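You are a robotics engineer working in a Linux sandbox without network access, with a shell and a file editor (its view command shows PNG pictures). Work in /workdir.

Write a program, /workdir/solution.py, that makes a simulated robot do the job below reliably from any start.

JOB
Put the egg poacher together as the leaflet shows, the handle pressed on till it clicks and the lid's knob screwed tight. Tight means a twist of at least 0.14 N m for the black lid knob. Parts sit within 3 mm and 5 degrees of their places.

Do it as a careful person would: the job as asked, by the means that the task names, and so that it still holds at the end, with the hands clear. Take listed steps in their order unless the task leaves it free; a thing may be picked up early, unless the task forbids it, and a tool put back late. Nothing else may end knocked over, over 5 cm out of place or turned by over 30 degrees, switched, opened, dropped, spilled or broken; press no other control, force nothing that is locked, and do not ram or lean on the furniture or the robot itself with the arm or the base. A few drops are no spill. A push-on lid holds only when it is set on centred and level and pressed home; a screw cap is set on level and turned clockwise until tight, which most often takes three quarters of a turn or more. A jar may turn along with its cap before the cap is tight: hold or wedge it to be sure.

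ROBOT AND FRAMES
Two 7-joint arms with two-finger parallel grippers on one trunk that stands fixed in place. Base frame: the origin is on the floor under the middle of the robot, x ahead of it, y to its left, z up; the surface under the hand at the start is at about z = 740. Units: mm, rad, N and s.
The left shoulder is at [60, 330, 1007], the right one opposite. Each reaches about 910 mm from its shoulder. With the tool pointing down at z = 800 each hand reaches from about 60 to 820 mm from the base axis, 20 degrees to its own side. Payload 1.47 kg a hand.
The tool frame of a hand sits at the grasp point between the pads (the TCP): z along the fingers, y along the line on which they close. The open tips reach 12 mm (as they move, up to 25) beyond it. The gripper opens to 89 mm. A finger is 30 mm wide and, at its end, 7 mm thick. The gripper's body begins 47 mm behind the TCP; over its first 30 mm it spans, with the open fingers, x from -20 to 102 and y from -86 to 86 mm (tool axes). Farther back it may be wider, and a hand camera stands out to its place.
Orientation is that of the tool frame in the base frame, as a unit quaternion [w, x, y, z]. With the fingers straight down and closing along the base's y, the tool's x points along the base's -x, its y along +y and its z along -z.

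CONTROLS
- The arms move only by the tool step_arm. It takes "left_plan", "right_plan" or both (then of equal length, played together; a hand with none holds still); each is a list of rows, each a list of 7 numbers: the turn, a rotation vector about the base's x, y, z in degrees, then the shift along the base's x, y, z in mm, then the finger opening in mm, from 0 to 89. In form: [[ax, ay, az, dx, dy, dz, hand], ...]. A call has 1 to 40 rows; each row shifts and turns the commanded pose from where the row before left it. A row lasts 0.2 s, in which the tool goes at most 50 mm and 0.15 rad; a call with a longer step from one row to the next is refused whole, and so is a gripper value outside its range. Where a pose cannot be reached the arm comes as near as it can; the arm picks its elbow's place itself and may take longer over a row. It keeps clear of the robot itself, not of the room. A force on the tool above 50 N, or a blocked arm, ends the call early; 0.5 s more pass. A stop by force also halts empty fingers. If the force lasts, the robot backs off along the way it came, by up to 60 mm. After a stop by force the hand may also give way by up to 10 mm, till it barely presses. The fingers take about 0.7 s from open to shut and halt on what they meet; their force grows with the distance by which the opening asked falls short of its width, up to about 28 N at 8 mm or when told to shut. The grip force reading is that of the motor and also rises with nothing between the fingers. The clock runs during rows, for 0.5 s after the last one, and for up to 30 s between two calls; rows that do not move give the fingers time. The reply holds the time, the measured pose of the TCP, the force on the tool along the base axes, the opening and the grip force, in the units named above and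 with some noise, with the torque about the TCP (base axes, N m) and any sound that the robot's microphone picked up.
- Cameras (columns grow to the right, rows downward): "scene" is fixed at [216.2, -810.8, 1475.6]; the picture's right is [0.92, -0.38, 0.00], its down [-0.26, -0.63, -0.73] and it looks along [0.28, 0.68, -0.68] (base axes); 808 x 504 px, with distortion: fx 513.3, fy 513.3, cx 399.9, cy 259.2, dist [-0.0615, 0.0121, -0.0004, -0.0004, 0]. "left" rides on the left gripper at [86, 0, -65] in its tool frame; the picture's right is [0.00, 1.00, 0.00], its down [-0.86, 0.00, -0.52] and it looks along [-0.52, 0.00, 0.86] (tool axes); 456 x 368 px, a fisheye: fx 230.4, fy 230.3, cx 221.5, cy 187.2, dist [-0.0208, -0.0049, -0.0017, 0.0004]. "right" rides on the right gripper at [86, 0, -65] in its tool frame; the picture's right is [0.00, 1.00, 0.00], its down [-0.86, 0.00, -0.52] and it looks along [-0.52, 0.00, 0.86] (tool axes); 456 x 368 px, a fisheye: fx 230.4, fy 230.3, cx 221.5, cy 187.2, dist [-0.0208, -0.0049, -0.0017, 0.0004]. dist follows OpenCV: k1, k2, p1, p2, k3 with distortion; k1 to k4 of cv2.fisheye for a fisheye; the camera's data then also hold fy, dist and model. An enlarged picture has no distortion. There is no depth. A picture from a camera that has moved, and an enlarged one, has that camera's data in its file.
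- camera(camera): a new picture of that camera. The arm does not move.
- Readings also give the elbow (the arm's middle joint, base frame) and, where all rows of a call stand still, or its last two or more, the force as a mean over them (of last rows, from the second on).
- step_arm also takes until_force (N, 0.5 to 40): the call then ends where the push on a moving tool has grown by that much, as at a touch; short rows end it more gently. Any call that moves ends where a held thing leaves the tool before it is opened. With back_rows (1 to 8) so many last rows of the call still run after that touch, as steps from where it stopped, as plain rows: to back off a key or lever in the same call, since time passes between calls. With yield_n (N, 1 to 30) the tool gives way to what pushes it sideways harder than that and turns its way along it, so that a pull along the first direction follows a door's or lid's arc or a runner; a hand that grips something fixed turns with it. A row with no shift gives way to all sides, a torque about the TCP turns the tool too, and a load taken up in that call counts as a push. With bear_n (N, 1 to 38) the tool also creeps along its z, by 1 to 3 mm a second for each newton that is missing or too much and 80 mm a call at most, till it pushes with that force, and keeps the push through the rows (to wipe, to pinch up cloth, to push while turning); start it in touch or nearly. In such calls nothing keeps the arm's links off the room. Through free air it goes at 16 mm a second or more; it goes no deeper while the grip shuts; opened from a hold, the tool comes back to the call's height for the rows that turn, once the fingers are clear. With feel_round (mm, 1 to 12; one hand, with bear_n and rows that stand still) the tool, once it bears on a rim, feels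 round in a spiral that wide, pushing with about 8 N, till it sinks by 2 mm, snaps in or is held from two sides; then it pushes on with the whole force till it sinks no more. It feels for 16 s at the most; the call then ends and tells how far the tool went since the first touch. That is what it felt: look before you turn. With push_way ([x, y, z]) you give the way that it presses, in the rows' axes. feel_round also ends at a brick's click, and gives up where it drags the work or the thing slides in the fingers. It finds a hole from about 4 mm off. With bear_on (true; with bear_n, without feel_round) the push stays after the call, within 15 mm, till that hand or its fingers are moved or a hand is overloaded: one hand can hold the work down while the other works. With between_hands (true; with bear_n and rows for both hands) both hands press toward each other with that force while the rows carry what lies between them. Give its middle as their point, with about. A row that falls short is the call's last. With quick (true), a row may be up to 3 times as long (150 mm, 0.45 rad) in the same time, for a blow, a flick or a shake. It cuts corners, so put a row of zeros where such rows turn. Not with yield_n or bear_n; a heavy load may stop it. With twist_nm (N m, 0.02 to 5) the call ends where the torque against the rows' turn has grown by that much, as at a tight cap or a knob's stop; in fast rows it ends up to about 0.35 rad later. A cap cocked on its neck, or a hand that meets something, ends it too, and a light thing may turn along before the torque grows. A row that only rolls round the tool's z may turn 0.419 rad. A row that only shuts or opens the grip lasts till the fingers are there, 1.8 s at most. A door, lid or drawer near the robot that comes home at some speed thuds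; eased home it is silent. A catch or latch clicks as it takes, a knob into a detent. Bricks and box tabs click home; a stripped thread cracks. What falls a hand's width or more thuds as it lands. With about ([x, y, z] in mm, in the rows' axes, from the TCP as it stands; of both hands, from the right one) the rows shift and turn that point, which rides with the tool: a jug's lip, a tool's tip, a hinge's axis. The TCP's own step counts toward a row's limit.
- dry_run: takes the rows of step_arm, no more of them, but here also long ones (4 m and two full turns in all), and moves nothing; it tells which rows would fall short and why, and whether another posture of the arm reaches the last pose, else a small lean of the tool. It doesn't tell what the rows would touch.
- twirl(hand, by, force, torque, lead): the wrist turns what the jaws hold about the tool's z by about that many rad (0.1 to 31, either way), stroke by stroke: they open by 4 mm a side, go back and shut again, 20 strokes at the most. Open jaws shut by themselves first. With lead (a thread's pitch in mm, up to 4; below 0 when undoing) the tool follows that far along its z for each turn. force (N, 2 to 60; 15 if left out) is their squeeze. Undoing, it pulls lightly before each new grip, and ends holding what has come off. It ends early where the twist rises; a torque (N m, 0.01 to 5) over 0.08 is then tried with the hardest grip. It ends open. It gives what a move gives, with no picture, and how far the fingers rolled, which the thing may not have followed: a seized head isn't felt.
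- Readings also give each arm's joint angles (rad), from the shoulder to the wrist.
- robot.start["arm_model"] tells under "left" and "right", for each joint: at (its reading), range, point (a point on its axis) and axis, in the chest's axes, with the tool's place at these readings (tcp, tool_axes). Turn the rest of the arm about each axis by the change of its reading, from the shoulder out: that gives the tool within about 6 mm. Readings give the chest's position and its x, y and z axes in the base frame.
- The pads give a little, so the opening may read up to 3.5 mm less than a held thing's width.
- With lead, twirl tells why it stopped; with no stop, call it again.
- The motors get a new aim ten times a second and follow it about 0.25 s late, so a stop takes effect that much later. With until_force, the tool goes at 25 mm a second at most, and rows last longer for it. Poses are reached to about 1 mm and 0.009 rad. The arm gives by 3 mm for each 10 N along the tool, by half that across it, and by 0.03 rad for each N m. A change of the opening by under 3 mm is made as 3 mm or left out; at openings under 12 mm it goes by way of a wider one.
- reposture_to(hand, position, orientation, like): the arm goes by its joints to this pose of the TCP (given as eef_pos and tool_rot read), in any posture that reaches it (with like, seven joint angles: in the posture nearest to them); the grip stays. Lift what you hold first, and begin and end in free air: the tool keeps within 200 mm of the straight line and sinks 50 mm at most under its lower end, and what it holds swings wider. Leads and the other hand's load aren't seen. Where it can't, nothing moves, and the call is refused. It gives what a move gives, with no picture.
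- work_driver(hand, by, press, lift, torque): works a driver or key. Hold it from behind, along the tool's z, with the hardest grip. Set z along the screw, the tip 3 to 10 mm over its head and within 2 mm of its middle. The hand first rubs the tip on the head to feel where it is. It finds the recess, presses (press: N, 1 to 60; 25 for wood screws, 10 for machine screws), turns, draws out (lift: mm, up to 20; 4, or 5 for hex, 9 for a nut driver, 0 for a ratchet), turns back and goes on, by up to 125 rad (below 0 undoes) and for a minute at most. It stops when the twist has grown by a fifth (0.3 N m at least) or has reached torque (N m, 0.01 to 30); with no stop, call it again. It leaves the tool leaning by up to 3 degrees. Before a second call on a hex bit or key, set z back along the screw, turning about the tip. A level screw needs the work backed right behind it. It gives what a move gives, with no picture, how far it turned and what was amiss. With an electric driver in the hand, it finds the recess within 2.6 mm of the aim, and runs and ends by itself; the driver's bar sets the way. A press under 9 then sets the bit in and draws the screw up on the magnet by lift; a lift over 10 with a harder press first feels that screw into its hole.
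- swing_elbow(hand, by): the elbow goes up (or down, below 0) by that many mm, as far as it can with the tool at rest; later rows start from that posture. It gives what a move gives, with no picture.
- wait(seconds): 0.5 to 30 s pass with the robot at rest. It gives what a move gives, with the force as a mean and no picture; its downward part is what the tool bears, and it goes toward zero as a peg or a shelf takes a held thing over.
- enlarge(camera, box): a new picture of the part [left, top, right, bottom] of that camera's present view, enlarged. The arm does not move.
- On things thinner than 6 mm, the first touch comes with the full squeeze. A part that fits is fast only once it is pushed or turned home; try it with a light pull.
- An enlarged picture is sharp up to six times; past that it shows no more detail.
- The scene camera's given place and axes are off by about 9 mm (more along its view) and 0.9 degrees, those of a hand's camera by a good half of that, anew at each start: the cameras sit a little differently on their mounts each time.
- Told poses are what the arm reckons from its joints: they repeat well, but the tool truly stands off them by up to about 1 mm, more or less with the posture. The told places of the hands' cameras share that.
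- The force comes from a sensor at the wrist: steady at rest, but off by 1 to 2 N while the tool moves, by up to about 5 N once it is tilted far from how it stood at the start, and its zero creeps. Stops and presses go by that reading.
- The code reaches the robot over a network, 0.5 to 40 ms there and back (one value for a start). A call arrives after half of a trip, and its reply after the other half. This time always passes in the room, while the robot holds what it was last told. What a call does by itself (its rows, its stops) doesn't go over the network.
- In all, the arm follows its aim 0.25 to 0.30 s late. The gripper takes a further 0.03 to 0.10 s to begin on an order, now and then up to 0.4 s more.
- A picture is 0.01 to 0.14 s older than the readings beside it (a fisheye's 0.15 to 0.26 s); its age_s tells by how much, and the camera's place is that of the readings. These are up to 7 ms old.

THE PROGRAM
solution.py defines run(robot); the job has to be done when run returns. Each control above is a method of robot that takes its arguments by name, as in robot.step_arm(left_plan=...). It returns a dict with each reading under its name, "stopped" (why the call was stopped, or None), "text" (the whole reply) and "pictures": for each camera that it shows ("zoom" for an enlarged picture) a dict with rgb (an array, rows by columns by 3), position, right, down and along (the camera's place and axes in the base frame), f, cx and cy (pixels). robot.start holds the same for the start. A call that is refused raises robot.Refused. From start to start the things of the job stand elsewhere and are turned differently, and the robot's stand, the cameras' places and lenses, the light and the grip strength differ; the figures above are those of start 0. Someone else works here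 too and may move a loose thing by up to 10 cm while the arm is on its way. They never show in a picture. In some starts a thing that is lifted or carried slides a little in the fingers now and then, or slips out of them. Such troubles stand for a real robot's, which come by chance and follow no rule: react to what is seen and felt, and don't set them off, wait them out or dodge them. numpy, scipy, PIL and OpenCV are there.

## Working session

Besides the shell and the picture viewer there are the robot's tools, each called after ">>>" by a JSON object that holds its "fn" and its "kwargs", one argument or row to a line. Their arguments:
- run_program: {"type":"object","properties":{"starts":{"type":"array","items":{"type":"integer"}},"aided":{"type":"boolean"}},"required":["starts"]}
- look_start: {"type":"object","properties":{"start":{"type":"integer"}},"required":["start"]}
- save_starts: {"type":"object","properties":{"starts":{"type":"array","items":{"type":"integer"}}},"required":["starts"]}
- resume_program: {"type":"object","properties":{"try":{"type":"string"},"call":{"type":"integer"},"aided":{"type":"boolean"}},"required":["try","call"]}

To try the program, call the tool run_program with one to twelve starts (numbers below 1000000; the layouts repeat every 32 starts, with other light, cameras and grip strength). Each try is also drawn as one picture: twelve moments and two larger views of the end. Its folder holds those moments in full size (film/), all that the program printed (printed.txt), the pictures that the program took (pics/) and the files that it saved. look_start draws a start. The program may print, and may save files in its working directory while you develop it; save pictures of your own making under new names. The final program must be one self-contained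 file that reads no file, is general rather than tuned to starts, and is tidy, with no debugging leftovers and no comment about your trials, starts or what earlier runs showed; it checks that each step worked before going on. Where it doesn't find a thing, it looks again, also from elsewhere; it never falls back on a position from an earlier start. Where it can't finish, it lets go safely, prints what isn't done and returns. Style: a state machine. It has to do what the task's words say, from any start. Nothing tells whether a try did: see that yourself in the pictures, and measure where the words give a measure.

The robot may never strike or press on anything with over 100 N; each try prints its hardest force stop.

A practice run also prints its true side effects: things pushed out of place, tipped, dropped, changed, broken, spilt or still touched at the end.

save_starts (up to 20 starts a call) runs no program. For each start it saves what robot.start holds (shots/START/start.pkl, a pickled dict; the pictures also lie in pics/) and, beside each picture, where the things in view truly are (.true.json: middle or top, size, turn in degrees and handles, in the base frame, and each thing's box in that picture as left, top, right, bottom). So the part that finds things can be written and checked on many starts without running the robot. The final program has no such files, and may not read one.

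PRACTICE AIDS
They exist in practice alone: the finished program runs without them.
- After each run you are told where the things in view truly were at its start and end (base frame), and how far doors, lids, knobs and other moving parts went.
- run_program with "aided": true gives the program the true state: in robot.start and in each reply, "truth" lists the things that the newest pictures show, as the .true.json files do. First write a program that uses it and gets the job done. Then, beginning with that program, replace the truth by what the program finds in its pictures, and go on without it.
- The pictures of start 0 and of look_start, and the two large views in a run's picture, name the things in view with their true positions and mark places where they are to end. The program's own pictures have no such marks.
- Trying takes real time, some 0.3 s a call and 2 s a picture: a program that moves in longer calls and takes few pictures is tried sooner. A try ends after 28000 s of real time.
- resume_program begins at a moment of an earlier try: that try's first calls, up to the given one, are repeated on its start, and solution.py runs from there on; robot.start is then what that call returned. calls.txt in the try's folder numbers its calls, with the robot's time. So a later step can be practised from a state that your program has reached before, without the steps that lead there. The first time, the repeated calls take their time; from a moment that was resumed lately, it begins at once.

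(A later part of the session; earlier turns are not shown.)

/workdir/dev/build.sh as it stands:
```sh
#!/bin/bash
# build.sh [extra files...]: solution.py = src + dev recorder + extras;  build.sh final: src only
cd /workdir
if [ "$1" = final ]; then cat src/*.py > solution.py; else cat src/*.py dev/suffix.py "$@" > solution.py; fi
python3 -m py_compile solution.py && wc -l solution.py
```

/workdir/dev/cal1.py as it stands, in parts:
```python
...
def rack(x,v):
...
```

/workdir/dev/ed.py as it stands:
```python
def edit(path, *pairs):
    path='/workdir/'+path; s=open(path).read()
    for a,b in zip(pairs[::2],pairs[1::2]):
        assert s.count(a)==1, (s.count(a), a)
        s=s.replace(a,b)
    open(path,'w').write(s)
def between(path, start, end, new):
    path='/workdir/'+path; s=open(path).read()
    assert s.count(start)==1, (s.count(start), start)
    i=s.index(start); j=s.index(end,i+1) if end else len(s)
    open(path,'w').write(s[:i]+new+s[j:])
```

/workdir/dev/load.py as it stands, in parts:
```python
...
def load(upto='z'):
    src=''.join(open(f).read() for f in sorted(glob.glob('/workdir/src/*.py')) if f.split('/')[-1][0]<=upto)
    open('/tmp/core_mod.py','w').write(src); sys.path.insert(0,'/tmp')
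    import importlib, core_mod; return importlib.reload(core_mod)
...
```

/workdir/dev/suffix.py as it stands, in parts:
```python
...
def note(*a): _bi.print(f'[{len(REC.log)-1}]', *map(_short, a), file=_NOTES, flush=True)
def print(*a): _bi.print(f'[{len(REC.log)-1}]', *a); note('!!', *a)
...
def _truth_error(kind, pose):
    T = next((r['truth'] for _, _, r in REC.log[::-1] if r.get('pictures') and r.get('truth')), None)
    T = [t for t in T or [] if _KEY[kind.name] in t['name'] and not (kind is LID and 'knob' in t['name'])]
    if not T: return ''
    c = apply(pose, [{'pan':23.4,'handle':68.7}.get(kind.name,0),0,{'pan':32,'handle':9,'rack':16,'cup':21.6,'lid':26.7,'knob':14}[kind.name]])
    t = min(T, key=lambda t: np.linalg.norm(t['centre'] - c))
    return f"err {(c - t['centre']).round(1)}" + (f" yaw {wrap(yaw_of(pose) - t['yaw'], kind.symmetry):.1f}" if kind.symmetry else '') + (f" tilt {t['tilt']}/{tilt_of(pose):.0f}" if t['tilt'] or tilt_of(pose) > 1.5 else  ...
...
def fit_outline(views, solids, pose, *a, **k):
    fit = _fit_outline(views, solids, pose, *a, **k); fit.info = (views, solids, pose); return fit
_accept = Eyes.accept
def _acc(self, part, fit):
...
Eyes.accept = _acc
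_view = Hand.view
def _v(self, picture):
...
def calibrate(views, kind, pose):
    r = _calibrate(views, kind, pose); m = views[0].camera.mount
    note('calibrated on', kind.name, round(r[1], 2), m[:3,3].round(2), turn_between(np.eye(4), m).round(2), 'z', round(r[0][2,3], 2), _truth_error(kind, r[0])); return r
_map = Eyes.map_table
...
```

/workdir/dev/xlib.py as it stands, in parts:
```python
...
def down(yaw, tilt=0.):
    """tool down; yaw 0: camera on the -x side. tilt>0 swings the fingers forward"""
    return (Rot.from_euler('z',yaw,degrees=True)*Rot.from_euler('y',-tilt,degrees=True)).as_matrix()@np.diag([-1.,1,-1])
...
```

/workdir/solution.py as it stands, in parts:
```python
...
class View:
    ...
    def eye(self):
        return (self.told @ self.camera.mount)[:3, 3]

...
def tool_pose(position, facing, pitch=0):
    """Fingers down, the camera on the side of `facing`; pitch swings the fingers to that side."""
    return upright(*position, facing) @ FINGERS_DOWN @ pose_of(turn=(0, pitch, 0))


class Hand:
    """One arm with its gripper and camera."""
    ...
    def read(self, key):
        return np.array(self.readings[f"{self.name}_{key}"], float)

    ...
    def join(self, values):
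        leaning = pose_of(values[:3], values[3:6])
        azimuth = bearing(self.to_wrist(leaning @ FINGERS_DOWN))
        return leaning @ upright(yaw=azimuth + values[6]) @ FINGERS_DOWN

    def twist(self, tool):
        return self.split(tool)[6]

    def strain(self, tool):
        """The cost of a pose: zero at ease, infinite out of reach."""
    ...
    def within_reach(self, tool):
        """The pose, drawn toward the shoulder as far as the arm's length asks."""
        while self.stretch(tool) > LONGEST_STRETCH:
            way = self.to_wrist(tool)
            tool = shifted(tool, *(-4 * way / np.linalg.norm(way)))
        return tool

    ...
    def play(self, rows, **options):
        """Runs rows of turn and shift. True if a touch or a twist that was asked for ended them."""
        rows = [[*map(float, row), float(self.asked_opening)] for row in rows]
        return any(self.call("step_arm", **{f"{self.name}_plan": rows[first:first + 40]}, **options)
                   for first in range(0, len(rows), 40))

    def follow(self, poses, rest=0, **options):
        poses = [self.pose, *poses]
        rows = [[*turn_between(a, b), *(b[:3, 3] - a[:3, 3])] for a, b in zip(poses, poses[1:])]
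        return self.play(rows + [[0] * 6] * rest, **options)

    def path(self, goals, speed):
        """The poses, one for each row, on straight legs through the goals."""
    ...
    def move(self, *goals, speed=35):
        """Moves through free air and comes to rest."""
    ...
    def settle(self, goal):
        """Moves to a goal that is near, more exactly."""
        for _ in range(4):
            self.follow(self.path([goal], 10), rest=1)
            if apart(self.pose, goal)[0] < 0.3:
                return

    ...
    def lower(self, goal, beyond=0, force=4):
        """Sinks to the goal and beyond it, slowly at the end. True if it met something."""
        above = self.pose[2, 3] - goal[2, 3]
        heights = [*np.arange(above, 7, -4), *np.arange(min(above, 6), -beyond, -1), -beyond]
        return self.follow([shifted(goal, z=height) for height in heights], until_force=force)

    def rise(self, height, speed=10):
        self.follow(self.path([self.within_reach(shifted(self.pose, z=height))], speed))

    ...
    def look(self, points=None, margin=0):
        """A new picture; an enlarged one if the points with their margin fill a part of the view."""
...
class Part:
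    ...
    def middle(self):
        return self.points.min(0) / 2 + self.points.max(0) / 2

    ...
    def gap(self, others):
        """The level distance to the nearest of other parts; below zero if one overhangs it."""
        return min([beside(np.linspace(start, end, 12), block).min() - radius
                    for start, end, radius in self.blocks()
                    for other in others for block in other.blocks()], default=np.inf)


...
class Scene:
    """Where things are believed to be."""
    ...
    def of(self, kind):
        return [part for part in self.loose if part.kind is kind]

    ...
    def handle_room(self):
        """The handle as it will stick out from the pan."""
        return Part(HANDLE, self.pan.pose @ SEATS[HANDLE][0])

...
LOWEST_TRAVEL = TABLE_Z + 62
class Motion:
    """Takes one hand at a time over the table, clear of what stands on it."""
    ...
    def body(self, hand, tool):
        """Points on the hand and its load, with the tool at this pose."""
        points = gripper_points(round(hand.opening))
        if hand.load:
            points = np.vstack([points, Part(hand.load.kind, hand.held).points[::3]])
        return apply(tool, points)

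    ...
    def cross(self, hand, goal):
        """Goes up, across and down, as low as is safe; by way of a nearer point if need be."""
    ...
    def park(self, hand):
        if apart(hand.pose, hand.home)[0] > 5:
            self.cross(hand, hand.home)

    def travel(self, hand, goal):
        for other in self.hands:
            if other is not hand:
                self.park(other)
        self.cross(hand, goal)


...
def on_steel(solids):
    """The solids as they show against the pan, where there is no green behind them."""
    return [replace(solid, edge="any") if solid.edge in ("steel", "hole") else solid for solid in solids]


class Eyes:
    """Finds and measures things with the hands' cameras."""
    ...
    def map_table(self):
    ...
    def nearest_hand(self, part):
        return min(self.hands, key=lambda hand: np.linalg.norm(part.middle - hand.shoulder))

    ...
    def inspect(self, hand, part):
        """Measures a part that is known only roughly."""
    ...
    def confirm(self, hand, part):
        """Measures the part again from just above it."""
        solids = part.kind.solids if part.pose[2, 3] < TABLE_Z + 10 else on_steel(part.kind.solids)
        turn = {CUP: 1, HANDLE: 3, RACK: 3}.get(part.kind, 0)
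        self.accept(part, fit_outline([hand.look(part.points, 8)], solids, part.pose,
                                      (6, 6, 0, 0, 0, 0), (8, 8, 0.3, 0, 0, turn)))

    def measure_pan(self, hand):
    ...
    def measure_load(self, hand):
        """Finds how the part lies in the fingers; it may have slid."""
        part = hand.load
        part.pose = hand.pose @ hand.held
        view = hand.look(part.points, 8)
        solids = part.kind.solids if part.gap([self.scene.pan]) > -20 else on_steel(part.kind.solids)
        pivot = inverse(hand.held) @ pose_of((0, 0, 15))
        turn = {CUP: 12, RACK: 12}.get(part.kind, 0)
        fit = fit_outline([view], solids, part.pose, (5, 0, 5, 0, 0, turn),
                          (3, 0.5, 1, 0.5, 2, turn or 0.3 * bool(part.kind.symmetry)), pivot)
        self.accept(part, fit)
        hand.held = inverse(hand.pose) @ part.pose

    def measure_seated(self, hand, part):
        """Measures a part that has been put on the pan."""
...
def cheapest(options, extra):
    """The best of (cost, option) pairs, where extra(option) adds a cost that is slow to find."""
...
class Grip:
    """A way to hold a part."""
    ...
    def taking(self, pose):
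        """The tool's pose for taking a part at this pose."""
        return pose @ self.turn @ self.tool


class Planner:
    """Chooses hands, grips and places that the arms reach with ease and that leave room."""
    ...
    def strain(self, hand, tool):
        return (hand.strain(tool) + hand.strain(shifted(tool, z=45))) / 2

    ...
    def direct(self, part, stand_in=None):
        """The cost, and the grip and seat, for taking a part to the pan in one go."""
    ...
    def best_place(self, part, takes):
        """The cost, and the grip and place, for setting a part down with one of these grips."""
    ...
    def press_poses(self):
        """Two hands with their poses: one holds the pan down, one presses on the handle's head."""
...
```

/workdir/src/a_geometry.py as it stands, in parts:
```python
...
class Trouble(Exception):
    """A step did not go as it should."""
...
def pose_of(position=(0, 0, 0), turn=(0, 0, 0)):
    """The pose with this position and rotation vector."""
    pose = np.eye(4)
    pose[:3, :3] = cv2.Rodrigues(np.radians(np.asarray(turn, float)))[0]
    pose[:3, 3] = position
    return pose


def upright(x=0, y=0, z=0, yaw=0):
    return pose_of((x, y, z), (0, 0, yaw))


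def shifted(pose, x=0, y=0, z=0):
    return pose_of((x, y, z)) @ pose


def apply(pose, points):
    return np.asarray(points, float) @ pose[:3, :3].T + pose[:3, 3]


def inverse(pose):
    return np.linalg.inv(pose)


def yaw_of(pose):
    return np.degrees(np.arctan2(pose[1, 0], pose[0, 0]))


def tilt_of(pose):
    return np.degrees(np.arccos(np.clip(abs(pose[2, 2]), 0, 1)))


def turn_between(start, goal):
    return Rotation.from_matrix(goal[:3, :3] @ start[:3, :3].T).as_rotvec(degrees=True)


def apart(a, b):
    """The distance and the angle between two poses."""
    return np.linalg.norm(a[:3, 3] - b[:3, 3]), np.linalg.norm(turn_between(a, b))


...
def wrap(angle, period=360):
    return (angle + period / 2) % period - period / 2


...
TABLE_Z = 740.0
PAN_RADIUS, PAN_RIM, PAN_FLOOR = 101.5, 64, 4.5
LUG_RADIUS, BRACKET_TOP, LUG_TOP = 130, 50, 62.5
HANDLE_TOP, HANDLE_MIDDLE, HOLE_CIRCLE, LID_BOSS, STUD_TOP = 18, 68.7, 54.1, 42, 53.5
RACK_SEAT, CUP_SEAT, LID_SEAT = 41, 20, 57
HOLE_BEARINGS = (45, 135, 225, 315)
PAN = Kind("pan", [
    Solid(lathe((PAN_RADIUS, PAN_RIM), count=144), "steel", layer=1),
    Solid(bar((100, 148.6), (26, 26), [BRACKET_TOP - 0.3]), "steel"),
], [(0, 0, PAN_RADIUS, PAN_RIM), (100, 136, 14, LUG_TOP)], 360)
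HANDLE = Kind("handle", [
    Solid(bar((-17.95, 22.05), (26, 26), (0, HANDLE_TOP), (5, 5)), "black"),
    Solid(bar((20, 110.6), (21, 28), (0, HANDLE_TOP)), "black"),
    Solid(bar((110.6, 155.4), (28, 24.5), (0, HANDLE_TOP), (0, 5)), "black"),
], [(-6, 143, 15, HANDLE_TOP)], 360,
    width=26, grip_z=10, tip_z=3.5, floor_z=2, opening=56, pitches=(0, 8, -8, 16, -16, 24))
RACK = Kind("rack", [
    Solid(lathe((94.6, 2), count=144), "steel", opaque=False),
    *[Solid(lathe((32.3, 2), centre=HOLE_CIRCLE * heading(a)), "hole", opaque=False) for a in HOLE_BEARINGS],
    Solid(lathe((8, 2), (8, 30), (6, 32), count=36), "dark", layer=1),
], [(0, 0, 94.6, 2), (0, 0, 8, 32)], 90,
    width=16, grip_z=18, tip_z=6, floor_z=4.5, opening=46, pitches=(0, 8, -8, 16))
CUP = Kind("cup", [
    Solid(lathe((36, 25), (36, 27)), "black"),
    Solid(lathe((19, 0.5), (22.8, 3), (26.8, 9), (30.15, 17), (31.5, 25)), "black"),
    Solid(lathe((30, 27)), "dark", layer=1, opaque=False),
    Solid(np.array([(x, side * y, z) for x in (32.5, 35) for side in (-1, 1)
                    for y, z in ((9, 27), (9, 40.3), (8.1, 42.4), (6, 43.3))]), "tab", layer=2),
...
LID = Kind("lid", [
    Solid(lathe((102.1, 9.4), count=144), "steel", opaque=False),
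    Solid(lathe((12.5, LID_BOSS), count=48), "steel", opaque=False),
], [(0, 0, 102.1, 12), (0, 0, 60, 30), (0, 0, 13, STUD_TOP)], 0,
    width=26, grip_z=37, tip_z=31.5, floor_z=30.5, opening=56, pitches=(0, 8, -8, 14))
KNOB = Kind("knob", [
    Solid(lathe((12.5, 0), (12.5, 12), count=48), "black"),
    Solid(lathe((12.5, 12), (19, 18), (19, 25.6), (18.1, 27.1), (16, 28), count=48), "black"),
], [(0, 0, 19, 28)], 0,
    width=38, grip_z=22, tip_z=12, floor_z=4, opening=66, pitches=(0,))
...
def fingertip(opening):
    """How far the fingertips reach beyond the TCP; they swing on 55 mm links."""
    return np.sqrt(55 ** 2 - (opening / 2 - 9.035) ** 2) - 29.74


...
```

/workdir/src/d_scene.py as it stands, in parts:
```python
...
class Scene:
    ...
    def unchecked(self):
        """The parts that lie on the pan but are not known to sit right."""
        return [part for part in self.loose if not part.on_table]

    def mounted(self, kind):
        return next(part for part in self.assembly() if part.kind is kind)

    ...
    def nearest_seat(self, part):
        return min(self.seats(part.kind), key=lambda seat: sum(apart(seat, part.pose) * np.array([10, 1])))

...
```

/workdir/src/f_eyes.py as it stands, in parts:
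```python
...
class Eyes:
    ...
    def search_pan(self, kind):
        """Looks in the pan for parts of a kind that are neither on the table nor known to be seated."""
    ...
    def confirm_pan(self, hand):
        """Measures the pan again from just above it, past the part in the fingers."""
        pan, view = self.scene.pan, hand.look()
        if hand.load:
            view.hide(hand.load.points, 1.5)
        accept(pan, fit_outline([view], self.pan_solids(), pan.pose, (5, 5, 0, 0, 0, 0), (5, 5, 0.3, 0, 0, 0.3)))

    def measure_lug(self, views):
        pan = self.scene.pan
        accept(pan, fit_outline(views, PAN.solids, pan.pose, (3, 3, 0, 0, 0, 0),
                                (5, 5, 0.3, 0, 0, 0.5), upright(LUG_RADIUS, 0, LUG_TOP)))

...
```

```bash
cat > /workdir/src/h_job.py <<'E'


# ------------------------------------------------------------------------------- handling

EASY = 7        # a plan that costs more than this is replaced by a relay, if there is one


def search_pattern(step, rings):
    """Offsets on a grid, from the middle outward."""
    grid = [np.array(cell) * step for cell in product(range(-rings, rings + 1), repeat=2)]
    return sorted((cell for cell in grid if np.hypot(*cell) < (rings + 0.3) * step), key=np.linalg.norm)


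class Handling:
    """Takes parts, carries them and puts them down."""

    def __init__(self, scene, motion, eyes, planner):
        self.scene, self.motion, self.eyes, self.planner = scene, motion, eyes, planner

    def take(self, part, grip):
        hand, kind = grip.hand, part.kind
        hover = max(part.top + 14, LOWEST_TRAVEL) - part.pose[2, 3] - kind.tip_z
        hand.grip(grip.opening)
        self.motion.travel(hand, shifted(grip.taking(part.pose), z=hover))
        self.eyes.confirm(hand, part)
        tool = grip.taking(part.pose)
        hand.move(shifted(tool, z=hover))
        if hand.lower(tool):
            raise Trouble(f"the fingers met something beside the {kind.name}")
        hand.grip(0)
        if not kind.width - 6 < hand.opening < kind.width + 4:
            raise Trouble(f"the fingers did not get hold of the {kind.name}")
        hand.load, hand.held = part, inverse(hand.pose) @ part.pose @ grip.turn
        hand.held[1, 3] = inverse(grip.tool)[1, 3]
        escape = self.planner.escape(part)
        if escape.any():
            hand.rise(2)
            if hand.follow(hand.path([shifted(hand.pose, *escape)], 4), until_force=5):
                raise Trouble(f"the {kind.name} is stuck")
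        hand.move(hand.within_reach(shifted(hand.pose, z=max(30, LOWEST_TRAVEL - part.pose[2, 3]))), speed=15)
        self.eyes.measure_load(hand)

    def carry(self, hand, goal, height):
        """Brings the load over its goal."""
        self.motion.travel(hand, hand.within_reach(shifted(goal, z=height) @ inverse(hand.held)))

    def lower_load(self, hand, goal):
        """Lowers the load by touch. Gives the height over its goal at which it came to rest."""
        tool = goal @ inverse(hand.held)
        hand.move(shifted(tool, z=hand.pose[2, 3] - tool[2, 3]))
        if not hand.lower(tool, beyond=8):
            raise Trouble(f"there is nothing under the {hand.load.kind.name}")
        return (hand.pose @ hand.held)[2, 3] - goal[2, 3]

    def let_go(self, hand, pose):
        part, part_pose = hand.load, pose
        hand.rise(0.5)
        hand.grip(min(84, part.kind.opening))
        hand.load, part.pose = None, part_pose
        hand.rise(max(15, part.top + 15 - self.motion.body(hand, hand.pose)[:, 2].min()))

    def set_down(self, hand, place):
        self.carry(hand, place, LOWEST_TRAVEL - TABLE_Z)
        with suppress(Trouble):
            self.eyes.measure_load(hand)
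        if self.lower_load(hand, place) > 15:
            raise Trouble(f"something is under the {hand.load.kind.name}")
        self.let_go(hand, place)

    def relay(self, part, way):
        grip, place = way
        self.take(part, grip)
        self.set_down(grip.hand, place)

    def empty(self, hand):
        """Frees the hand after a step has gone wrong. What it still holds goes on the table."""
        part = hand.load
        if part:
            hand.rise(20)
        if part and hand.opening > part.kind.width - 8:
            grip = Grip(hand, part.kind, 0, 0)
            grip.tool = inverse(hand.held)
            way = self.planner.best_place(part, [(0, grip)])[1]
            if way is None:
                raise Trouble(f"there is no free place for the {part.kind.name}")
            self.set_down(hand, way[1])
        hand.load = None
        if hand.asked_opening == 0:
            hand.grip(min(89, round(hand.opening) + 15))

    def fetch(self, part):
        """Takes a part for seating, after a relay if need be. Gives the hand and the seat in the pan's frame."""
        planner, eyes = self.planner, self.eyes
        if part.on_table:
            eyes.inspect(eyes.nearest_hand(part), part)
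        cost, way = planner.direct(part)
        if cost > EASY:
            relay_cost, relay = planner.relay(part)
            if relay_cost < cost:
                self.relay(part, relay)
                eyes.inspect(relay[0].hand, part)
                cost, way = planner.direct(part)
        if way is None:
            raise Trouble(f"the {part.kind.name} is out of reach")
        grip, seat = way
        in_pan = inverse(self.scene.pan.pose) @ seat
        if part.on_table:
            eyes.measure_pan(grip.hand)
        self.take(part, grip)
        return grip.hand, in_pan

    def lay_in(self, part):
        """Lays the rack, a cup or the lid in the pan. A cup drops the last bit, once the fingers touch the rack."""
        pan = self.scene.pan
        hand, in_pan = self.fetch(part)
        for _ in range(3):
            self.carry(hand, pan.pose @ in_pan, PAN_RIM + 18 - in_pan[2, 3])
            self.eyes.measure_load(hand)
            self.eyes.confirm_pan(hand)
            if self.lower_load(hand, pan.pose @ in_pan) < (8.5 if part.kind is CUP else 3):
                return self.let_go(hand, pan.pose @ in_pan)
        raise Trouble(f"the {part.kind.name} does not come to rest at its place")

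    def turn_cup(self, cup, angle):
        """Turns a cup in its hole, with the fingertips pressed lightly on its flange."""
        angle = np.clip(1.2 * angle, -40, 40)
        spot = apply(cup.pose, (0, 0, CUP_FLANGE + fingertip(60)))
        options = [(hand.strain(tool_pose(spot, facing)), (hand, tool_pose(spot, facing)))
                   for hand in self.motion.hands for facing in yaw_of(cup.pose) + np.array([0, 180])]
        way = cheapest(options, lambda way: way[0].strain(way[1] @ pose_of(turn=(0, 0, -angle))))[1]
        if way is None:
            raise Trouble("the cup is out of reach")
        hand, tool = way
        hand.grip(60)
        self.motion.travel(hand, shifted(tool, z=35))
        self.eyes.confirm(hand, cup)
        tool[:2, 3] = cup.pose[:2, 3]
        hand.move(shifted(tool, z=35))
        if not hand.lower(tool, beyond=4) or hand.pose[2, 3] > tool[2, 3] + 5:
            raise Trouble("the fingers did not get down on the cup's flange")
        hand.play([[0, 0, 0, 0, 0, -1.2]] + [[0, 0, angle / 6, 0, 0, 0]] * 6)
        hand.rise(35)

    def slip_over(self, hand, goal, peg, step):
        """Feels for the spot at which the load sinks over a peg that stands this high above its goal."""
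        for offset in search_pattern(step, 3):
            tool = goal @ upright(*offset) @ inverse(hand.held)
            hand.settle(shifted(tool, z=peg + 3))
            hand.lower(tool, beyond=3, force=3)
            if (hand.pose @ hand.held)[2, 3] < goal[2, 3] + peg - 4:
                return
            hand.rise(3)
        raise Trouble(f"the {hand.load.kind.name} does not go on")

    def stroke(self, hand, spot, angle, step, push):
        """Grips the knob and turns it clockwise. Gives the angle turned, and whether it got tight."""
        start = hand.join([*spot, 0, 0, 0, angle / 2])
        hand.move(shifted(hand.pose, z=spot[2] - hand.pose[2, 3]), start)
        hand.settle(start)
        hand.grip(0)
        if abs(hand.opening - KNOB.width) > 5:
            raise Trouble("the fingers did not get hold of the knob")
        tight = hand.play([[0, 0, -step, 0, 0, 0]] * (angle // step), bear_n=push, twist_nm=TIGHT)
        turned = angle / 2 - hand.twist(hand.pose)
        hand.grip(52)
        return turned, tight


# ------------------------------------------------------------------------------------ job

TIGHT = 0.24            # N m
LEAST_TURN = 720        # a knob that stops sooner is cocked on its stud
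MOST_STEPS, MOST_TROUBLES = 90, 10


class State(Enum):
    SURVEY = auto()
    CALIBRATE = auto()
    MAKE_ROOM = auto()
    HOOK_HANDLE = auto()
    PRESS_HANDLE = auto()
    SEAT_RACK = auto()
    SEAT_CUP = auto()
    SEAT_LID = auto()
    CHECK_SEAT = auto()
    SET_KNOB = auto()
    SCREW_KNOB = auto()
    RECOVER = auto()
    DONE = auto()


class Job:
    """The state machine. Each state does one step, checks it and names the next state."""

    def __init__(self, robot):
        readings = dict(robot.start)
        self.failures = (Trouble, robot.Refused)
        self.hands = [Hand(robot, name, readings) for name in ("left", "right")]
        self.scene = Scene()
        self.motion = Motion(self.scene, self.hands)
        self.planner = Planner(self.scene, self.hands)
        self.eyes = Eyes(self.scene, self.hands, self.motion)
        self.handling = Handling(self.scene, self.motion, self.eyes, self.planner)
        self.knob_turn = 0
        self.knob_tight = False

    def run(self):
        state, troubles = State.SURVEY, 0
        for _ in range(MOST_STEPS):
            try:
                state = getattr(self, state.name.lower())()
            except self.failures as trouble:
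                print(f"{state.name}: {trouble}")
                state, troubles = State.RECOVER, troubles + 1
            if state is State.DONE or troubles > MOST_TROUBLES:
                break
        self.withdraw()
        undone = [words for _, words in self.still_to_do()]
        print("Not done: " + "; ".join(undone) if undone else "The egg poacher is put together.")

    def still_to_do(self):
        missing = self.scene.missing
        clicked = not missing(HANDLE) and any(hand.heard_snap for hand in self.hands)
        return [(state, words) for state, words, due in (
            (State.HOOK_HANDLE, "the handle is not on its lug", missing(HANDLE)),
            (State.PRESS_HANDLE, "the handle has not clicked", not clicked),
            (State.SEAT_RACK, "the rack is not in", missing(RACK)),
            (State.SEAT_CUP, f"{missing(CUP)} of the cups are not in", missing(CUP)),
            (State.SEAT_LID, "the lid is not on", missing(LID)),
            (State.SET_KNOB, "the knob is not on", missing(KNOB)),
            (State.SCREW_KNOB, "the knob is not tight", not self.knob_tight)) if due]

    def next_step(self):
        if not all(hand.camera.calibrated for hand in self.hands):
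            return State.CALIBRATE
        if self.scene.missing(HANDLE) and self.in_the_way():
            return State.MAKE_ROOM
        if self.scene.unchecked():
            return State.CHECK_SEAT
        return next((state for state, _ in self.still_to_do()), State.DONE)

    def in_the_way(self):
        """The parts that would lie under the handle once it is on."""
        return [part for part in self.scene.loose
                if part.kind is not HANDLE and part.gap([self.scene.handle_room()]) < 10]

    def choose(self, kind):
        parts = self.scene.of(kind)
        if not parts:
            raise Trouble(f"no {kind.name} is found")
        return min(parts, key=lambda part: part.middle[0])

    # The states.

    def survey(self):
        self.eyes.survey()
        kind = {State.SEAT_RACK: RACK, State.SEAT_CUP: CUP, State.SEAT_LID: LID}.get(self.next_step())
        if kind and len(self.scene.of(kind)) < self.scene.missing(kind):
            self.eyes.search_pan(kind)
        return self.next_step()

    def calibrate(self):
        for hand in self.hands[::-1]:
            if not hand.camera.calibrated:
                self.eyes.calibrate(hand)
        self.eyes.map_table()
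        return self.next_step()

    def make_room(self):
        part = self.in_the_way()[0]
        self.eyes.inspect(self.eyes.nearest_hand(part), part)
        way = self.planner.relay(part)[1]
        if way is None:
            raise Trouble(f"the {part.kind.name} can't be moved out of the handle's way")
        self.handling.relay(part, way)
        return self.next_step()

    def hook_handle(self):
        handle, pan = self.choose(HANDLE), self.scene.pan
        hand, in_pan = self.handling.fetch(handle)
        views = []
        for side in (-50, 50):
            self.handling.carry(hand, pan.pose @ in_pan @ upright(y=side), 35)
            views.append(hand.look(apply(pan.pose, PAN.solids[1].points), 6))
        self.eyes.measure_lug(views)
        self.handling.carry(hand, pan.pose @ in_pan, 35)
        self.eyes.measure_load(hand)
        self.handling.slip_over(hand, pan.pose @ in_pan, LUG_TOP - BRACKET_TOP, 0.5)
        self.handling.let_go(hand, pan.pose @ in_pan)
        self.scene.seat(handle)
        return self.next_step()

    def press_handle(self):
        """One hand holds the pan down by its floor while the other presses on the handle's head."""
        self.eyes.measure_pan(self.eyes.nearest_hand(self.scene.handle_room()))
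        (holder, hold), (presser, press) = self.planner.press_poses()
        for hand in self.hands:
            hand.grip(0)
        self.motion.travel(holder, shifted(hold, z=PAN_RIM + 25))
        if not holder.lower(hold, beyond=5) or holder.pose[2, 3] > hold[2, 3] + 4:
            raise Trouble("the pan's floor is not where it was expected")
        holder.play([[0] * 6] * 4, bear_n=20, bear_on=True, push_way=[0, 0, -1])
        self.motion.cross(presser, shifted(press, z=25))
        if not presser.lower(press, beyond=4):
            raise Trouble("the handle is not on the lug")
        for push in (34, 38):
            if not presser.heard_snap:
                presser.play([[0] * 6] * 8, bear_n=push, push_way=[0, 0, -1])
        presser.rise(40)
        self.motion.park(presser)
        holder.rise(PAN_RIM + 25)
        if not presser.heard_snap:
            raise Trouble("the handle did not click")
        return self.next_step()

    def seat_rack(self):
        self.handling.lay_in(self.choose(RACK))
        return State.CHECK_SEAT

    def seat_cup(self):
        self.handling.lay_in(self.choose(CUP))
        return State.CHECK_SEAT

    def seat_lid(self):
        self.handling.lay_in(self.choose(LID))
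        return State.CHECK_SEAT

    def check_seat(self):
        """Looks at a part that lies in the pan. A cup is turned right; rack and lid are laid in anew."""
        part = self.scene.unchecked()[0]
        self.eyes.measure_seated(self.nearest_now(part), part)
        seat = self.scene.nearest_seat(part)
        distance, angle = apart(part.pose, seat)[0], wrap(yaw_of(seat) - yaw_of(part.pose))
        if part.kind is CUP and distance > 6:
            raise Trouble("the cup is not in its hole")
        if part.kind is CUP and abs(angle) > 2.5:
            self.handling.turn_cup(part, angle)
        elif part.kind is RACK and (distance > 1.8 or abs(angle) > 1.8) or part.kind is LID and distance > 4:
            self.handling.lay_in(part)
        else:
            self.scene.seat(part)
        return self.next_step()

    def set_knob(self):
        knob = self.choose(KNOB)
        hand, in_pan = self.handling.fetch(knob)
        lid, seat = self.scene.mounted(LID), self.scene.pan.pose @ in_pan
        seat[:2, 3] = lid.pose[:2, 3]
        views = []
        for turn in (-30, 30):
            self.handling.carry(hand, seat @ upright(yaw=turn), 45)
            views.append(hand.look(apply(lid.pose, LID.solids[1].points), 12))
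        accept(lid, fit_outline(views, on_steel(LID.solids[1:]), lid.pose, (5, 5, 0, 0, 0, 0), (5, 5, 0.3, 0, 0, 0)))
        seat[:2, 3] = lid.pose[:2, 3]
        self.handling.carry(hand, seat, 30)
        self.eyes.measure_load(hand)
        self.handling.slip_over(hand, seat, STUD_TOP - LID_BOSS, 0.8)
        self.handling.let_go(hand, seat)
        self.scene.seat(knob)
        return self.next_step()

    def screw_knob(self):
        """Runs the knob in with a light push, then tightens it with a push that keeps the lid from turning."""
        knob, lid = self.scene.mounted(KNOB), self.scene.mounted(LID)
        hand = self.nearest_now(knob)
        height = (knob.pose @ Grip(hand, KNOB, 0, 0).tool)[2, 3] + 1
        hand.grip(KNOB.opening)
        self.motion.travel(hand, hand.join([*lid.pose[:2, 3], height + 35, 0, 0, 0, 90]))
        self.eyes.confirm(hand, lid)
        spot = np.array([*lid.pose[:2, 3], height])
        if hand.lower(hand.join([*spot, 0, 0, 0, 90])):
            raise Trouble("the fingers met something beside the knob")
        stops = 0
        for _ in range(16):
            running_in = self.knob_turn < 850 and not stops
            turned, stopped = self.handling.stroke(hand, spot, *((300, 12, 6) if running_in else (120, 5, 14)))
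            self.knob_turn += turned
            stops = stops + 1 if stopped and (not stops or turned < 45) else int(stopped)
            if stops == 2:
                break
        hand.rise(40)
        if stops < 2 or self.knob_turn < LEAST_TURN:
            raise Trouble("the knob does not run home")
        self.knob_tight = True
        return self.next_step()

    def recover(self):
        for hand in self.hands:
            self.handling.empty(hand)
        return State.SURVEY

    def nearest_now(self, part):
        return min(self.hands, key=lambda hand: np.linalg.norm(hand.pose[:3, 3] - part.middle))

    def withdraw(self):
        """Leaves both hands empty and clear."""
        for hand in self.hands:
            with suppress(*self.failures):
                self.handling.empty(hand)
            with suppress(*self.failures):
                if hand.load:
                    hand.lower(shifted(hand.pose, z=TABLE_Z - hand.pose[2, 3]))
                    self.handling.let_go(hand, hand.pose @ hand.held)
        for hand in self.hands:
            with suppress(*self.failures):
                self.motion.park(hand)


def run(robot):
    Job(robot).run()
E
cd /workdir/dev; python3 - <<'E'
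from ed import *
edit('src/h_job.py','''        part, part_pose = hand.load, pose
''','''        part = hand.load
''','hand.load, part.pose = None, part_pose','hand.load, part.pose = None, pose')
edit('src/a_geometry.py','RACK_SEAT, CUP_SEAT, LID_SEAT = 41, 20, 57','RACK_SEAT, CUP_SEAT, LID_SEAT, CUP_FLANGE = 41, 20, 57, 26.5')
between('dev/suffix.py','_accept = Eyes.accept','_view = Hand.view','''_accept = accept
def accept(part, fit, *a):
    views, solids, pose = fit.info; who = _sys._getframe(1).f_code.co_name
    d = inverse(pose) @ fit.pose
    note(f'  fit#{len(_FITS)} {who} {part.kind.name} q {fit.quality:.2f} n {fit.visible} moved {d[:3,3].round(1)} {turn_between(np.eye(4), d).round(1)}', _truth_error(part.kind, fit.pose))
    _FITS.append(dict(who=who, kind=part.kind.name, calls=[v.call for v in views], mount=views[0].camera.mount.copy(), solids=[vars(s) for s in solids], start=pose, pose=fit.pose, q=fit.quality))
    return _accept(part, fit, *a)
def _after(cls, name, f):
    g = getattr(cls, name)
    def h(self, *a, **k):
        r = g(self, *a, **k); f(self, r, *a, **k); return r
    setattr(cls, name, h)
def _from(name): return _sys._getframe(3).f_code.co_name == name
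_after(Planner, 'direct', lambda s, r, p: _from('fetch') and note(f'{p.kind.name} direct {r[0]:.1f}', r[1]))
_after(Planner, 'relay', lambda s, r, p: note(f'{p.kind.name} relay {r[0]:.1f}', r[1]))
_after(Planner, 'press_poses', lambda s, r: note('press', [(h.name, round(h.twist(t)), round(tilt_of(t))) for h, t in r]))
_after(Handling, 'lower_load', lambda s, r, h, g: note(f'put at {r:.1f}'))
_after(Hand, 'lower', lambda s, r, g, **k: (_from('slip_over') or _from('turn_cup') or _from('press_handle')) and note('touch', r, (s.pose[:3, 3] - g[:3, 3]).round(1)))
_after(Hand, 'play', lambda s, r, rows, **k: 'bear_n' in k and note('bear', k['bear_n'], r, 'F', s.read('contact_force'), 'T', s.read('ft_torque'), 'z', round(s.pose[2, 3] - TABLE_Z, 1), 'tw', round(s.twist(s.pose))))
_after(Scene, 'nearest_seat', lambda s, r, p: note(p.kind.name, 'off by', np.round(apart(p.pose, r), 1)))
''')
between('dev/suffix.py',"    note('calibrated on'","_map = ","""    note('calibrated on', kind.name, round(r, 2), m[:3,3].round(2), turn_between(np.eye(4), m).round(2)); return r
""")
E
cd ..; dev/build.sh; python3 -m pyflakes solution.py 2>&1 | head
```

```text
1873 solution.py
python3.13: No module named pyflakes
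```

```bash
cd /workdir/dev; python3 - <<'E'
from ed import *
between('src/h_job.py','    def turn_cup(self','    def slip_over','''    def turn_cup(self, cup, angle):
        """Turns a cup in its hole, with the fingertips pressed lightly on its flange."""
        angle = np.clip(1.2 * angle, -40, 40)

        def turned(tool, by):
            return cup.pose @ upright(yaw=by) @ inverse(cup.pose) @ tool

        options = []
        for hand, facing, pitch in product(self.motion.hands, (0, 180), CUP.pitches):
            touch = tool_pose((0, 0, CUP_FLANGE + abs(pitch) / 4), facing, pitch) @ pose_of((0, 0, -fingertip(60)))
            strain = hand.strain(cup.pose @ touch) + hand.strain(turned(cup.pose @ touch, angle))
            options.append((strain + abs(pitch) / 2, hand, touch))
        cost, hand, touch = min(options, key=lambda option: option[0])
        if cost == np.inf:
            raise Trouble("the cup is out of reach")
        hand.grip(60)
        self.motion.travel(hand, shifted(cup.pose @ touch, z=35))
        self.eyes.confirm(hand, cup)
        tool = cup.pose @ touch
        hand.move(shifted(tool, z=35))
        if not hand.lower(tool, beyond=4) or hand.pose[2, 3] > tool[2, 3] + 5:
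            raise Trouble("the fingers did not get down on the cup's flange")
        hand.follow([turned(shifted(hand.pose, z=-1.2), by) for by in np.linspace(0, angle, 7)])
        hand.rise(35)

''')
E
cd ..; dev/build.sh
```

```text
1878 solution.py
```

>>> {"fn": "run_program", "kwargs": {
  "starts": [10,11,12,13,14,15,2,4],
  "aided": true
}}

```text
start 10: the program ran to its end; ended at 870 s after 478 calls; force stops 0; side effects: none; picture: runs/020_start10/film.png
truly, at the start (base frame, mm): steel poaching pan middle [553.0, -156.0, 772.0], turned -157.0 degrees; cup rack middle [527.0, -425.0, 756.0], turned -2.0 degrees; black poaching cup middle [782.0, -128.0, 761.0], turned -98.0 degrees; black poaching cup middle [781.0, 174.0, 761.0], turned 157.0 degrees; black poaching cup middle [746.0, 363.0, 761.0], turned 31.0 degrees; black poaching cup middle [450.0, 367.0, 761.0], turned -5.0 degrees; glass poacher lid middle [559.0, 139.0, 766.0], turned -63.0 degrees; black lid knob middle [689.0, -384.0, 754.0], turned 48.0 degrees; clip-on pan handle middle [544.0, -620.0, 749.0], turned -10.0 degrees
truly, at the end (base frame, mm): steel poaching pan middle [610.0, -139.0, 772.0], turned -154.0 degrees; cup rack middle [527.0, -425.0, 756.0], turned -2.0 degrees; black poaching cup middle [782.0, -128.0, 761.0], turned -98.0 degrees; black poaching cup middle [781.0, 174.0, 761.0], turned 157.0 degrees; black poaching cup middle [746.0, 363.0, 761.0], turned 31.0 degrees; black poaching cup middle [450.0, 367.0, 761.0], turned -5.0 degrees; glass poacher lid middle [559.0, 139.0, 766.0], turned -63.0 degrees; black lid knob middle [689.0, -384.0, 754.0], turned 48.0 degrees; clip-on pan handle middle [452.0, -215.0, 800.0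], turned -154.0 degrees
[98] PRESS_HANDLE: the left hand did not get to its goal
[135] PRESS_HANDLE: the left hand did not get to its goal
[171] PRESS_HANDLE: the left hand did not get to its goal
[209] PRESS_HANDLE: the left hand did not get to its goal
[247] PRESS_HANDLE: the left hand did not get to its goal
[283] PRESS_HANDLE: row 1 steps farther than a row can; nothing moved
[321] PRESS_HANDLE: the left hand did not get to its goal
[359] PRESS_HANDLE: the left hand did not get to its goal
[396] PRESS_HANDLE: the left hand did not get to its goal
[434] PRESS_HANDLE: the left hand did not get to its goal
[472] PRESS_HANDLE: the left hand did not get to its goal
[478] Not done: the handle has not clicked; the rack is not in; 4 of the cups are not in; the lid is not on; the knob is not on; the knob is not tight
[478] end; cpu 74

start 11: the program ran to its end; ended at 749 s after 441 calls; force stops 0; side effects: none; picture: runs/020_start11/film.png
truly, at the start (base frame, mm): steel poaching pan middle [642.0, 41.0, 772.0], turned -46.0 degrees; cup rack middle [501.0, -171.0, 756.0], turned -89.0 degrees; black poaching cup middle [765.0, 217.0, 761.0], turned -15.0 degrees; black poaching cup middle [756.0, 396.0, 761.0], turned -84.0 degrees; black poaching cup middle [723.0, 542.0, 761.0], turned 150.0 degrees; black poaching cup middle [497.0, 561.0, 761.0], turned -145.0 degrees; glass poacher lid middle [585.0, 322.0, 766.0], turned -98.0 degrees; black lid knob middle [690.0, -230.0, 754.0], turned -11.0 degrees; clip-on pan handle middle [774.0, -421.0, 749.0], turned -46.0 degrees
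truly, at the end (base frame, mm): steel poaching pan middle [644.0, 41.0, 772.0], turned -45.0 degrees; cup rack middle [539.0, -96.0, 790.0], turned -62.0 degrees; black poaching cup middle [765.0, 217.0, 761.0], turned -15.0 degrees; black poaching cup middle [756.0, 396.0, 761.0], turned -84.0 degrees; black poaching cup middle [723.0, 542.0, 761.0], turned 150.0 degrees; black poaching cup middle [497.0, 561.0, 761.0], turned -145.0 degrees; glass poacher lid middle [585.0, 322.0, 766.0], turned -98.0 degrees; black lid knob middle [690.0, -230.0, 754.0], turned -11.0 degrees; clip-on pan handle middle [768.0, -83.0, 799.0], turned -46.0 degrees
[70] HOOK_HANDLE: stopped in row 7 (right hand): the held thing left the tool; the commanded pose is now the measured one
[153] SEAT_RACK: stopped in row 5 (left hand): the held thing left the tool; the commanded pose is now the measured one
[195] SEAT_RACK: stopped in row 8 (left hand): the held thing left the tool; the commanded pose is now the measured one
[227] SEAT_RACK: no rack is found
[257] SEAT_RACK: no rack is found
[287] SEAT_RACK: no rack is found
[318] SEAT_RACK: no rack is found
[348] SEAT_RACK: no rack is found
[378] SEAT_RACK: no rack is found
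[409] SEAT_RACK: no rack is found
[440] SEAT_RACK: no rack is found
[441] Not done: the rack is not in; 4 of the cups are not in; the lid is not on; the knob is not on; the knob is not tight
[441] end; cpu 40

start 12: the program ran to its end; ended at 1323 s after 791 calls; force stops 0; side effects: none; picture: runs/020_start12/film.png
truly, at the start (base frame, mm): steel poaching pan middle [600.0, 29.0, 772.0], turned 180.0 degrees; cup rack middle [453.0, -224.0, 756.0], turned 63.0 degrees; black poaching cup middle [801.0, 267.0, 761.0], turned 60.0 degrees; black poaching cup middle [877.0, 414.0, 761.0], turned 116.0 degrees; black poaching cup middle [720.0, 444.0, 761.0], turned 10.0 degrees; black poaching cup middle [551.0, 454.0, 761.0], turned 125.0 degrees; glass poacher lid middle [597.0, 258.0, 766.0], turned -93.0 degrees; black lid knob middle [750.0, -264.0, 754.0], turned -1.0 degrees; clip-on pan handle middle [676.0, -443.0, 749.0], turned 26.0 degrees
truly, at the end (base frame, mm): steel poaching pan middle [604.0, 29.0, 772.0], turned 179.0 degrees; cup rack middle [626.0, 29.0, 797.0], turned 89.0 degrees; black poaching cup middle [590.0, 68.0, 781.0], turned 133.0 degrees; black poaching cup middle [664.0, -10.0, 781.0], turned -47.0 degrees; black poaching cup middle [587.0, -8.0, 781.0], turned -136.0 degrees; black poaching cup middle [664.0, 65.0, 781.0], turned 43.0 degrees; glass poacher lid middle [430.0, -120.0, 766.0], turned -154.0 degrees; black lid knob middle [750.0, -264.0, 754.0], turned -1.0 degrees; clip-on pan handle middle [429.0, 32.0, 799.0], turned 179.0 degrees
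[292] SEAT_LID: the pan is not where it was expected
[339] SEAT_LID: the pan is not where it was expected
[387] SEAT_LID: the pan is not where it was expected
[435] SEAT_LID: the pan is not where it was expected
[484] SEAT_LID: the pan is not where it was expected
[533] SEAT_LID: the pan is not where it was expected
[582] SEAT_LID: the pan is not where it was expected
[631] SEAT_LID: the pan is not where it was expected
[681] SEAT_LID: the pan is not where it was expected
[731] SEAT_LID: the pan is not where it was expected
[781] SEAT_LID: the pan is not where it was expected
[791] Not done: the lid is not on; the knob is not on; the knob is not tight
[791] end; cpu 61

start 13: the program ran to its end; ended at 1035 s after 637 calls; force stops 0; side effects: none; picture: runs/020_start13/film.png
truly, at the start (base frame, mm): steel poaching pan middle [655.0, -1.0, 772.0], turned -51.0 degrees; cup rack middle [527.0, -182.0, 756.0], turned -82.0 degrees; black poaching cup middle [763.0, 219.0, 761.0], turned 168.0 degrees; black poaching cup middle [757.0, 338.0, 761.0], turned -2.0 degrees; black poaching cup middle [692.0, 512.0, 761.0], turned -40.0 degrees; black poaching cup middle [588.0, 558.0, 761.0], turned 91.0 degrees; glass poacher lid middle [578.0, 283.0, 766.0], turned -77.0 degrees; black lid knob middle [657.0, -462.0, 754.0], turned -177.0 degrees; clip-on pan handle middle [841.0, -278.0, 749.0], turned -146.0 degrees
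truly, at the end (base frame, mm): steel poaching pan middle [656.0, -1.0, 772.0], turned -50.0 degrees; cup rack middle [642.0, 16.0, 797.0], turned -50.0 degrees; black poaching cup middle [695.0, 12.0, 781.0], turned -5.0 degrees; black poaching cup middle [637.0, -37.0, 781.0], turned -95.0 degrees; black poaching cup middle [589.0, 22.0, 781.0], turned 175.0 degrees; black poaching cup middle [646.0, 69.0, 781.0], turned 85.0 degrees; glass poacher lid middle [641.0, 16.0, 823.0], turned -98.0 degrees; black lid knob middle [641.0, 16.0, 856.0], turned -137.0 degrees; clip-on pan handle middle [769.0, -135.0, 799.0], turned -50.0 degrees
[67] HOOK_HANDLE: stopped in row 7 (right hand): the held thing left the tool; the commanded pose is now the measured one
[265] SEAT_CUP: the cup does not come to rest at its place
[427] SCREW_KNOB: the lid is not where it was expected
[452] SURVEY: the pan is not found
[477] SURVEY: the pan is not found
[503] SURVEY: the pan is not found
[528] SURVEY: the pan is not found
[555] SURVEY: the pan is not found
[582] SURVEY: the pan is not found
[608] SURVEY: the pan is not found
[636] SURVEY: the pan is not found
[637] Not done: the knob is not tight
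[637] end; cpu 40

start 14: the program ran to its end; ended at 693 s after 419 calls; force stops 0; side effects: none; picture: runs/020_start14/film.png
truly, at the start (base frame, mm): steel poaching pan middle [596.0, 53.0, 772.0], turned -48.0 degrees; cup rack middle [573.0, -141.0, 756.0], turned -43.0 degrees; black poaching cup middle [682.0, 145.0, 761.0], turned -12.0 degrees; black poaching cup middle [739.0, 434.0, 761.0], turned 28.0 degrees; black poaching cup middle [643.0, 556.0, 761.0], turned 55.0 degrees; black poaching cup middle [527.0, 563.0, 761.0], turned 153.0 degrees; glass poacher lid middle [535.0, 310.0, 766.0], turned -92.0 degrees; black lid knob middle [763.0, -164.0, 754.0], turned -73.0 degrees; clip-on pan handle middle [700.0, -409.0, 749.0], turned -70.0 degrees
truly, at the end (base frame, mm): steel poaching pan middle [599.0, 50.0, 772.0], turned -48.0 degrees; cup rack middle [585.0, 69.0, 797.0], turned -48.0 degrees; black poaching cup middle [580.0, 15.0, 781.0], turned -93.0 degrees; black poaching cup middle [638.0, 64.0, 781.0], turned -4.0 degrees; black poaching cup middle [587.0, 121.0, 781.0], turned 86.0 degrees; black poaching cup middle [532.0, 71.0, 781.0], turned 176.0 degrees; glass poacher lid middle [585.0, 68.0, 823.0], turned -115.0 degrees; black lid knob middle [585.0, 68.0, 853.0], turned -96.0 degrees; clip-on pan handle middle [716.0, -81.0, 799.0], turned -49.0 degrees
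[330] SCREW_KNOB: the lid is not where it was expected
[419] The egg poacher is put together.
[419] end; cpu 25

start 15: the program ran to its end; ended at 876 s after 529 calls; force stops 0; side effects: none; picture: runs/020_start15/film.png
truly, at the start (base frame, mm): steel poaching pan middle [595.0, -2.0, 772.0], turned -47.0 degrees; cup rack middle [477.0, -190.0, 756.0], turned -74.0 degrees; black poaching cup middle [736.0, 116.0, 761.0], turned -11.0 degrees; black poaching cup middle [840.0, 312.0, 761.0], turned -81.0 degrees; black poaching cup middle [680.0, 419.0, 761.0], turned -179.0 degrees; black poaching cup middle [373.0, 455.0, 761.0], turned -62.0 degrees; glass poacher lid middle [565.0, 255.0, 766.0], turned -90.0 degrees; black lid knob middle [609.0, -419.0, 754.0], turned -102.0 degrees; clip-on pan handle middle [815.0, -304.0, 749.0], turned 28.0 degrees
truly, at the end (base frame, mm): steel poaching pan middle [596.0, -2.0, 772.0], turned -46.0 degrees; cup rack middle [580.0, 15.0, 797.0], turned -46.0 degrees; black poaching cup middle [634.0, 13.0, 781.0], turned -1.0 degrees; black poaching cup middle [581.0, -39.0, 781.0], turned -91.0 degrees; black poaching cup middle [581.0, 69.0, 781.0], turned 90.0 degrees; black poaching cup middle [526.0, 16.0, 781.0], turned -180.0 degrees; glass poacher lid middle [588.0, 12.0, 830.0], turned -106.0 degrees; black lid knob middle [609.0, -419.0, 754.0], turned -102.0 degrees; clip-on pan handle middle [718.0, -128.0, 799.0], turned -46.0 degrees
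[268] CHECK_SEAT: the lid is not where it was expected
[291] SURVEY: the pan is not found
[318] SURVEY: the pan is not found
[345] SURVEY: the pan is not found
[372] SURVEY: the pan is not found
[398] SURVEY: the pan is not found
[424] SURVEY: the pan is not found
[450] SURVEY: the pan is not found
[476] SURVEY: the pan is not found
[502] SURVEY: the pan is not found
[528] SURVEY: the pan is not found
[529] Not done: the lid is not on; the knob is not on; the knob is not tight
[529] end; cpu 33

start 2: the program ran to its end; ended at 902 s after 546 calls; force stops 0; side effects: none; picture: runs/020_start2/film.png
truly, at the start (base frame, mm): steel poaching pan middle [596.0, -97.0, 772.0], turned -48.0 degrees; cup rack middle [511.0, -346.0, 756.0], turned -81.0 degrees; black poaching cup middle [739.0, 131.0, 761.0], turned -132.0 degrees; black poaching cup middle [712.0, 277.0, 761.0], turned 46.0 degrees; black poaching cup middle [573.0, 448.0, 761.0], turned -60.0 degrees; black poaching cup middle [473.0, 329.0, 761.0], turned 79.0 degrees; glass poacher lid middle [565.0, 155.0, 766.0], turned -90.0 degrees; black lid knob middle [726.0, -357.0, 754.0], turned 40.0 degrees; clip-on pan handle middle [753.0, -486.0, 749.0], turned 53.0 degrees
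truly, at the end (base frame, mm): steel poaching pan middle [596.0, -97.0, 772.0], turned -47.0 degrees; cup rack middle [580.0, -79.0, 797.0], turned -47.0 degrees; black poaching cup middle [578.0, -134.0, 781.0], turned -92.0 degrees; black poaching cup middle [525.0, -78.0, 781.0], turned 178.0 degrees; black poaching cup middle [540.0, 541.0, 753.0], turned 167.0 degrees; black poaching cup middle [583.0, -26.0, 781.0], turned 87.0 degrees; glass poacher lid middle [565.0, 155.0, 766.0], turned -90.0 degrees; black lid knob middle [726.0, -357.0, 754.0], turned 40.0 degrees; clip-on pan handle middle [715.0, -225.0, 799.0], turned -47.0 degrees
[70] HOOK_HANDLE: stopped in row 7 (right hand): the held thing left the tool; the commanded pose is now the measured one
[209] SEAT_CUP: stopped in row 4 (left hand): the held thing left the tool; the commanded pose is now the measured one
[294] SEAT_CUP: no cup is found
[323] SEAT_CUP: no cup is found
[353] SEAT_CUP: no cup is found
[384] SEAT_CUP: no cup is found
[416] SEAT_CUP: no cup is found
[449] SEAT_CUP: no cup is found
[481] SEAT_CUP: no cup is found
[512] SEAT_CUP: no cup is found
[544] SEAT_CUP: no cup is found
[546] Not done: 1 of the cups are not in; the lid is not on; the knob is not on; the knob is not tight
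[546] end; cpu 46

start 4: the program ran to its end; ended at 866 s after 533 calls; force stops 0; side effects: none; picture: runs/020_start4/film.png
truly, at the start (base frame, mm): steel poaching pan middle [596.0, -47.0, 772.0], turned -48.0 degrees; cup rack middle [669.0, -316.0, 756.0], turned -96.0 degrees; black poaching cup middle [737.0, -10.0, 761.0], turned -9.0 degrees; black poaching cup middle [680.0, 217.0, 761.0], turned 12.0 degrees; black poaching cup middle [637.0, 495.0, 761.0], turned 55.0 degrees; black poaching cup middle [518.0, 408.0, 761.0], turned -3.0 degrees; glass poacher lid middle [483.0, 233.0, 766.0], turned -98.0 degrees; black lid knob middle [792.0, -149.0, 754.0], turned 65.0 degrees; clip-on pan handle middle [433.0, -504.0, 749.0], turned 154.0 degrees
truly, at the end (base frame, mm): steel poaching pan middle [595.0, -46.0, 772.0], turned -47.0 degrees; cup rack middle [580.0, -30.0, 797.0], turned -47.0 degrees; black poaching cup middle [525.0, -27.0, 782.0], turned 177.0 degrees; black poaching cup middle [581.0, 25.0, 781.0], turned 88.0 degrees; black poaching cup middle [635.0, -30.0, 781.0], turned -2.0 degrees; black poaching cup middle [579.0, -83.0, 781.0], turned -92.0 degrees; glass poacher lid middle [586.0, -31.0, 828.0], turned -115.0 degrees; black lid knob middle [792.0, -149.0, 754.0], turned 65.0 degrees; clip-on pan handle middle [715.0, -174.0, 799.0], turned -47.0 degrees
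[271] CHECK_SEAT: the lid is not where it was expected
[294] SURVEY: the pan is not found
[321] SURVEY: the pan is not found
[347] SURVEY: the pan is not found
[373] SURVEY: the pan is not found
[401] SURVEY: the pan is not found
[426] SURVEY: the pan is not found
[452] SURVEY: the pan is not found
[479] SURVEY: the pan is not found
[506] SURVEY: the pan is not found
[532] SURVEY: the pan is not found
[533] Not done: the lid is not on; the knob is not on; the knob is not tight
[533] end; cpu 33
```

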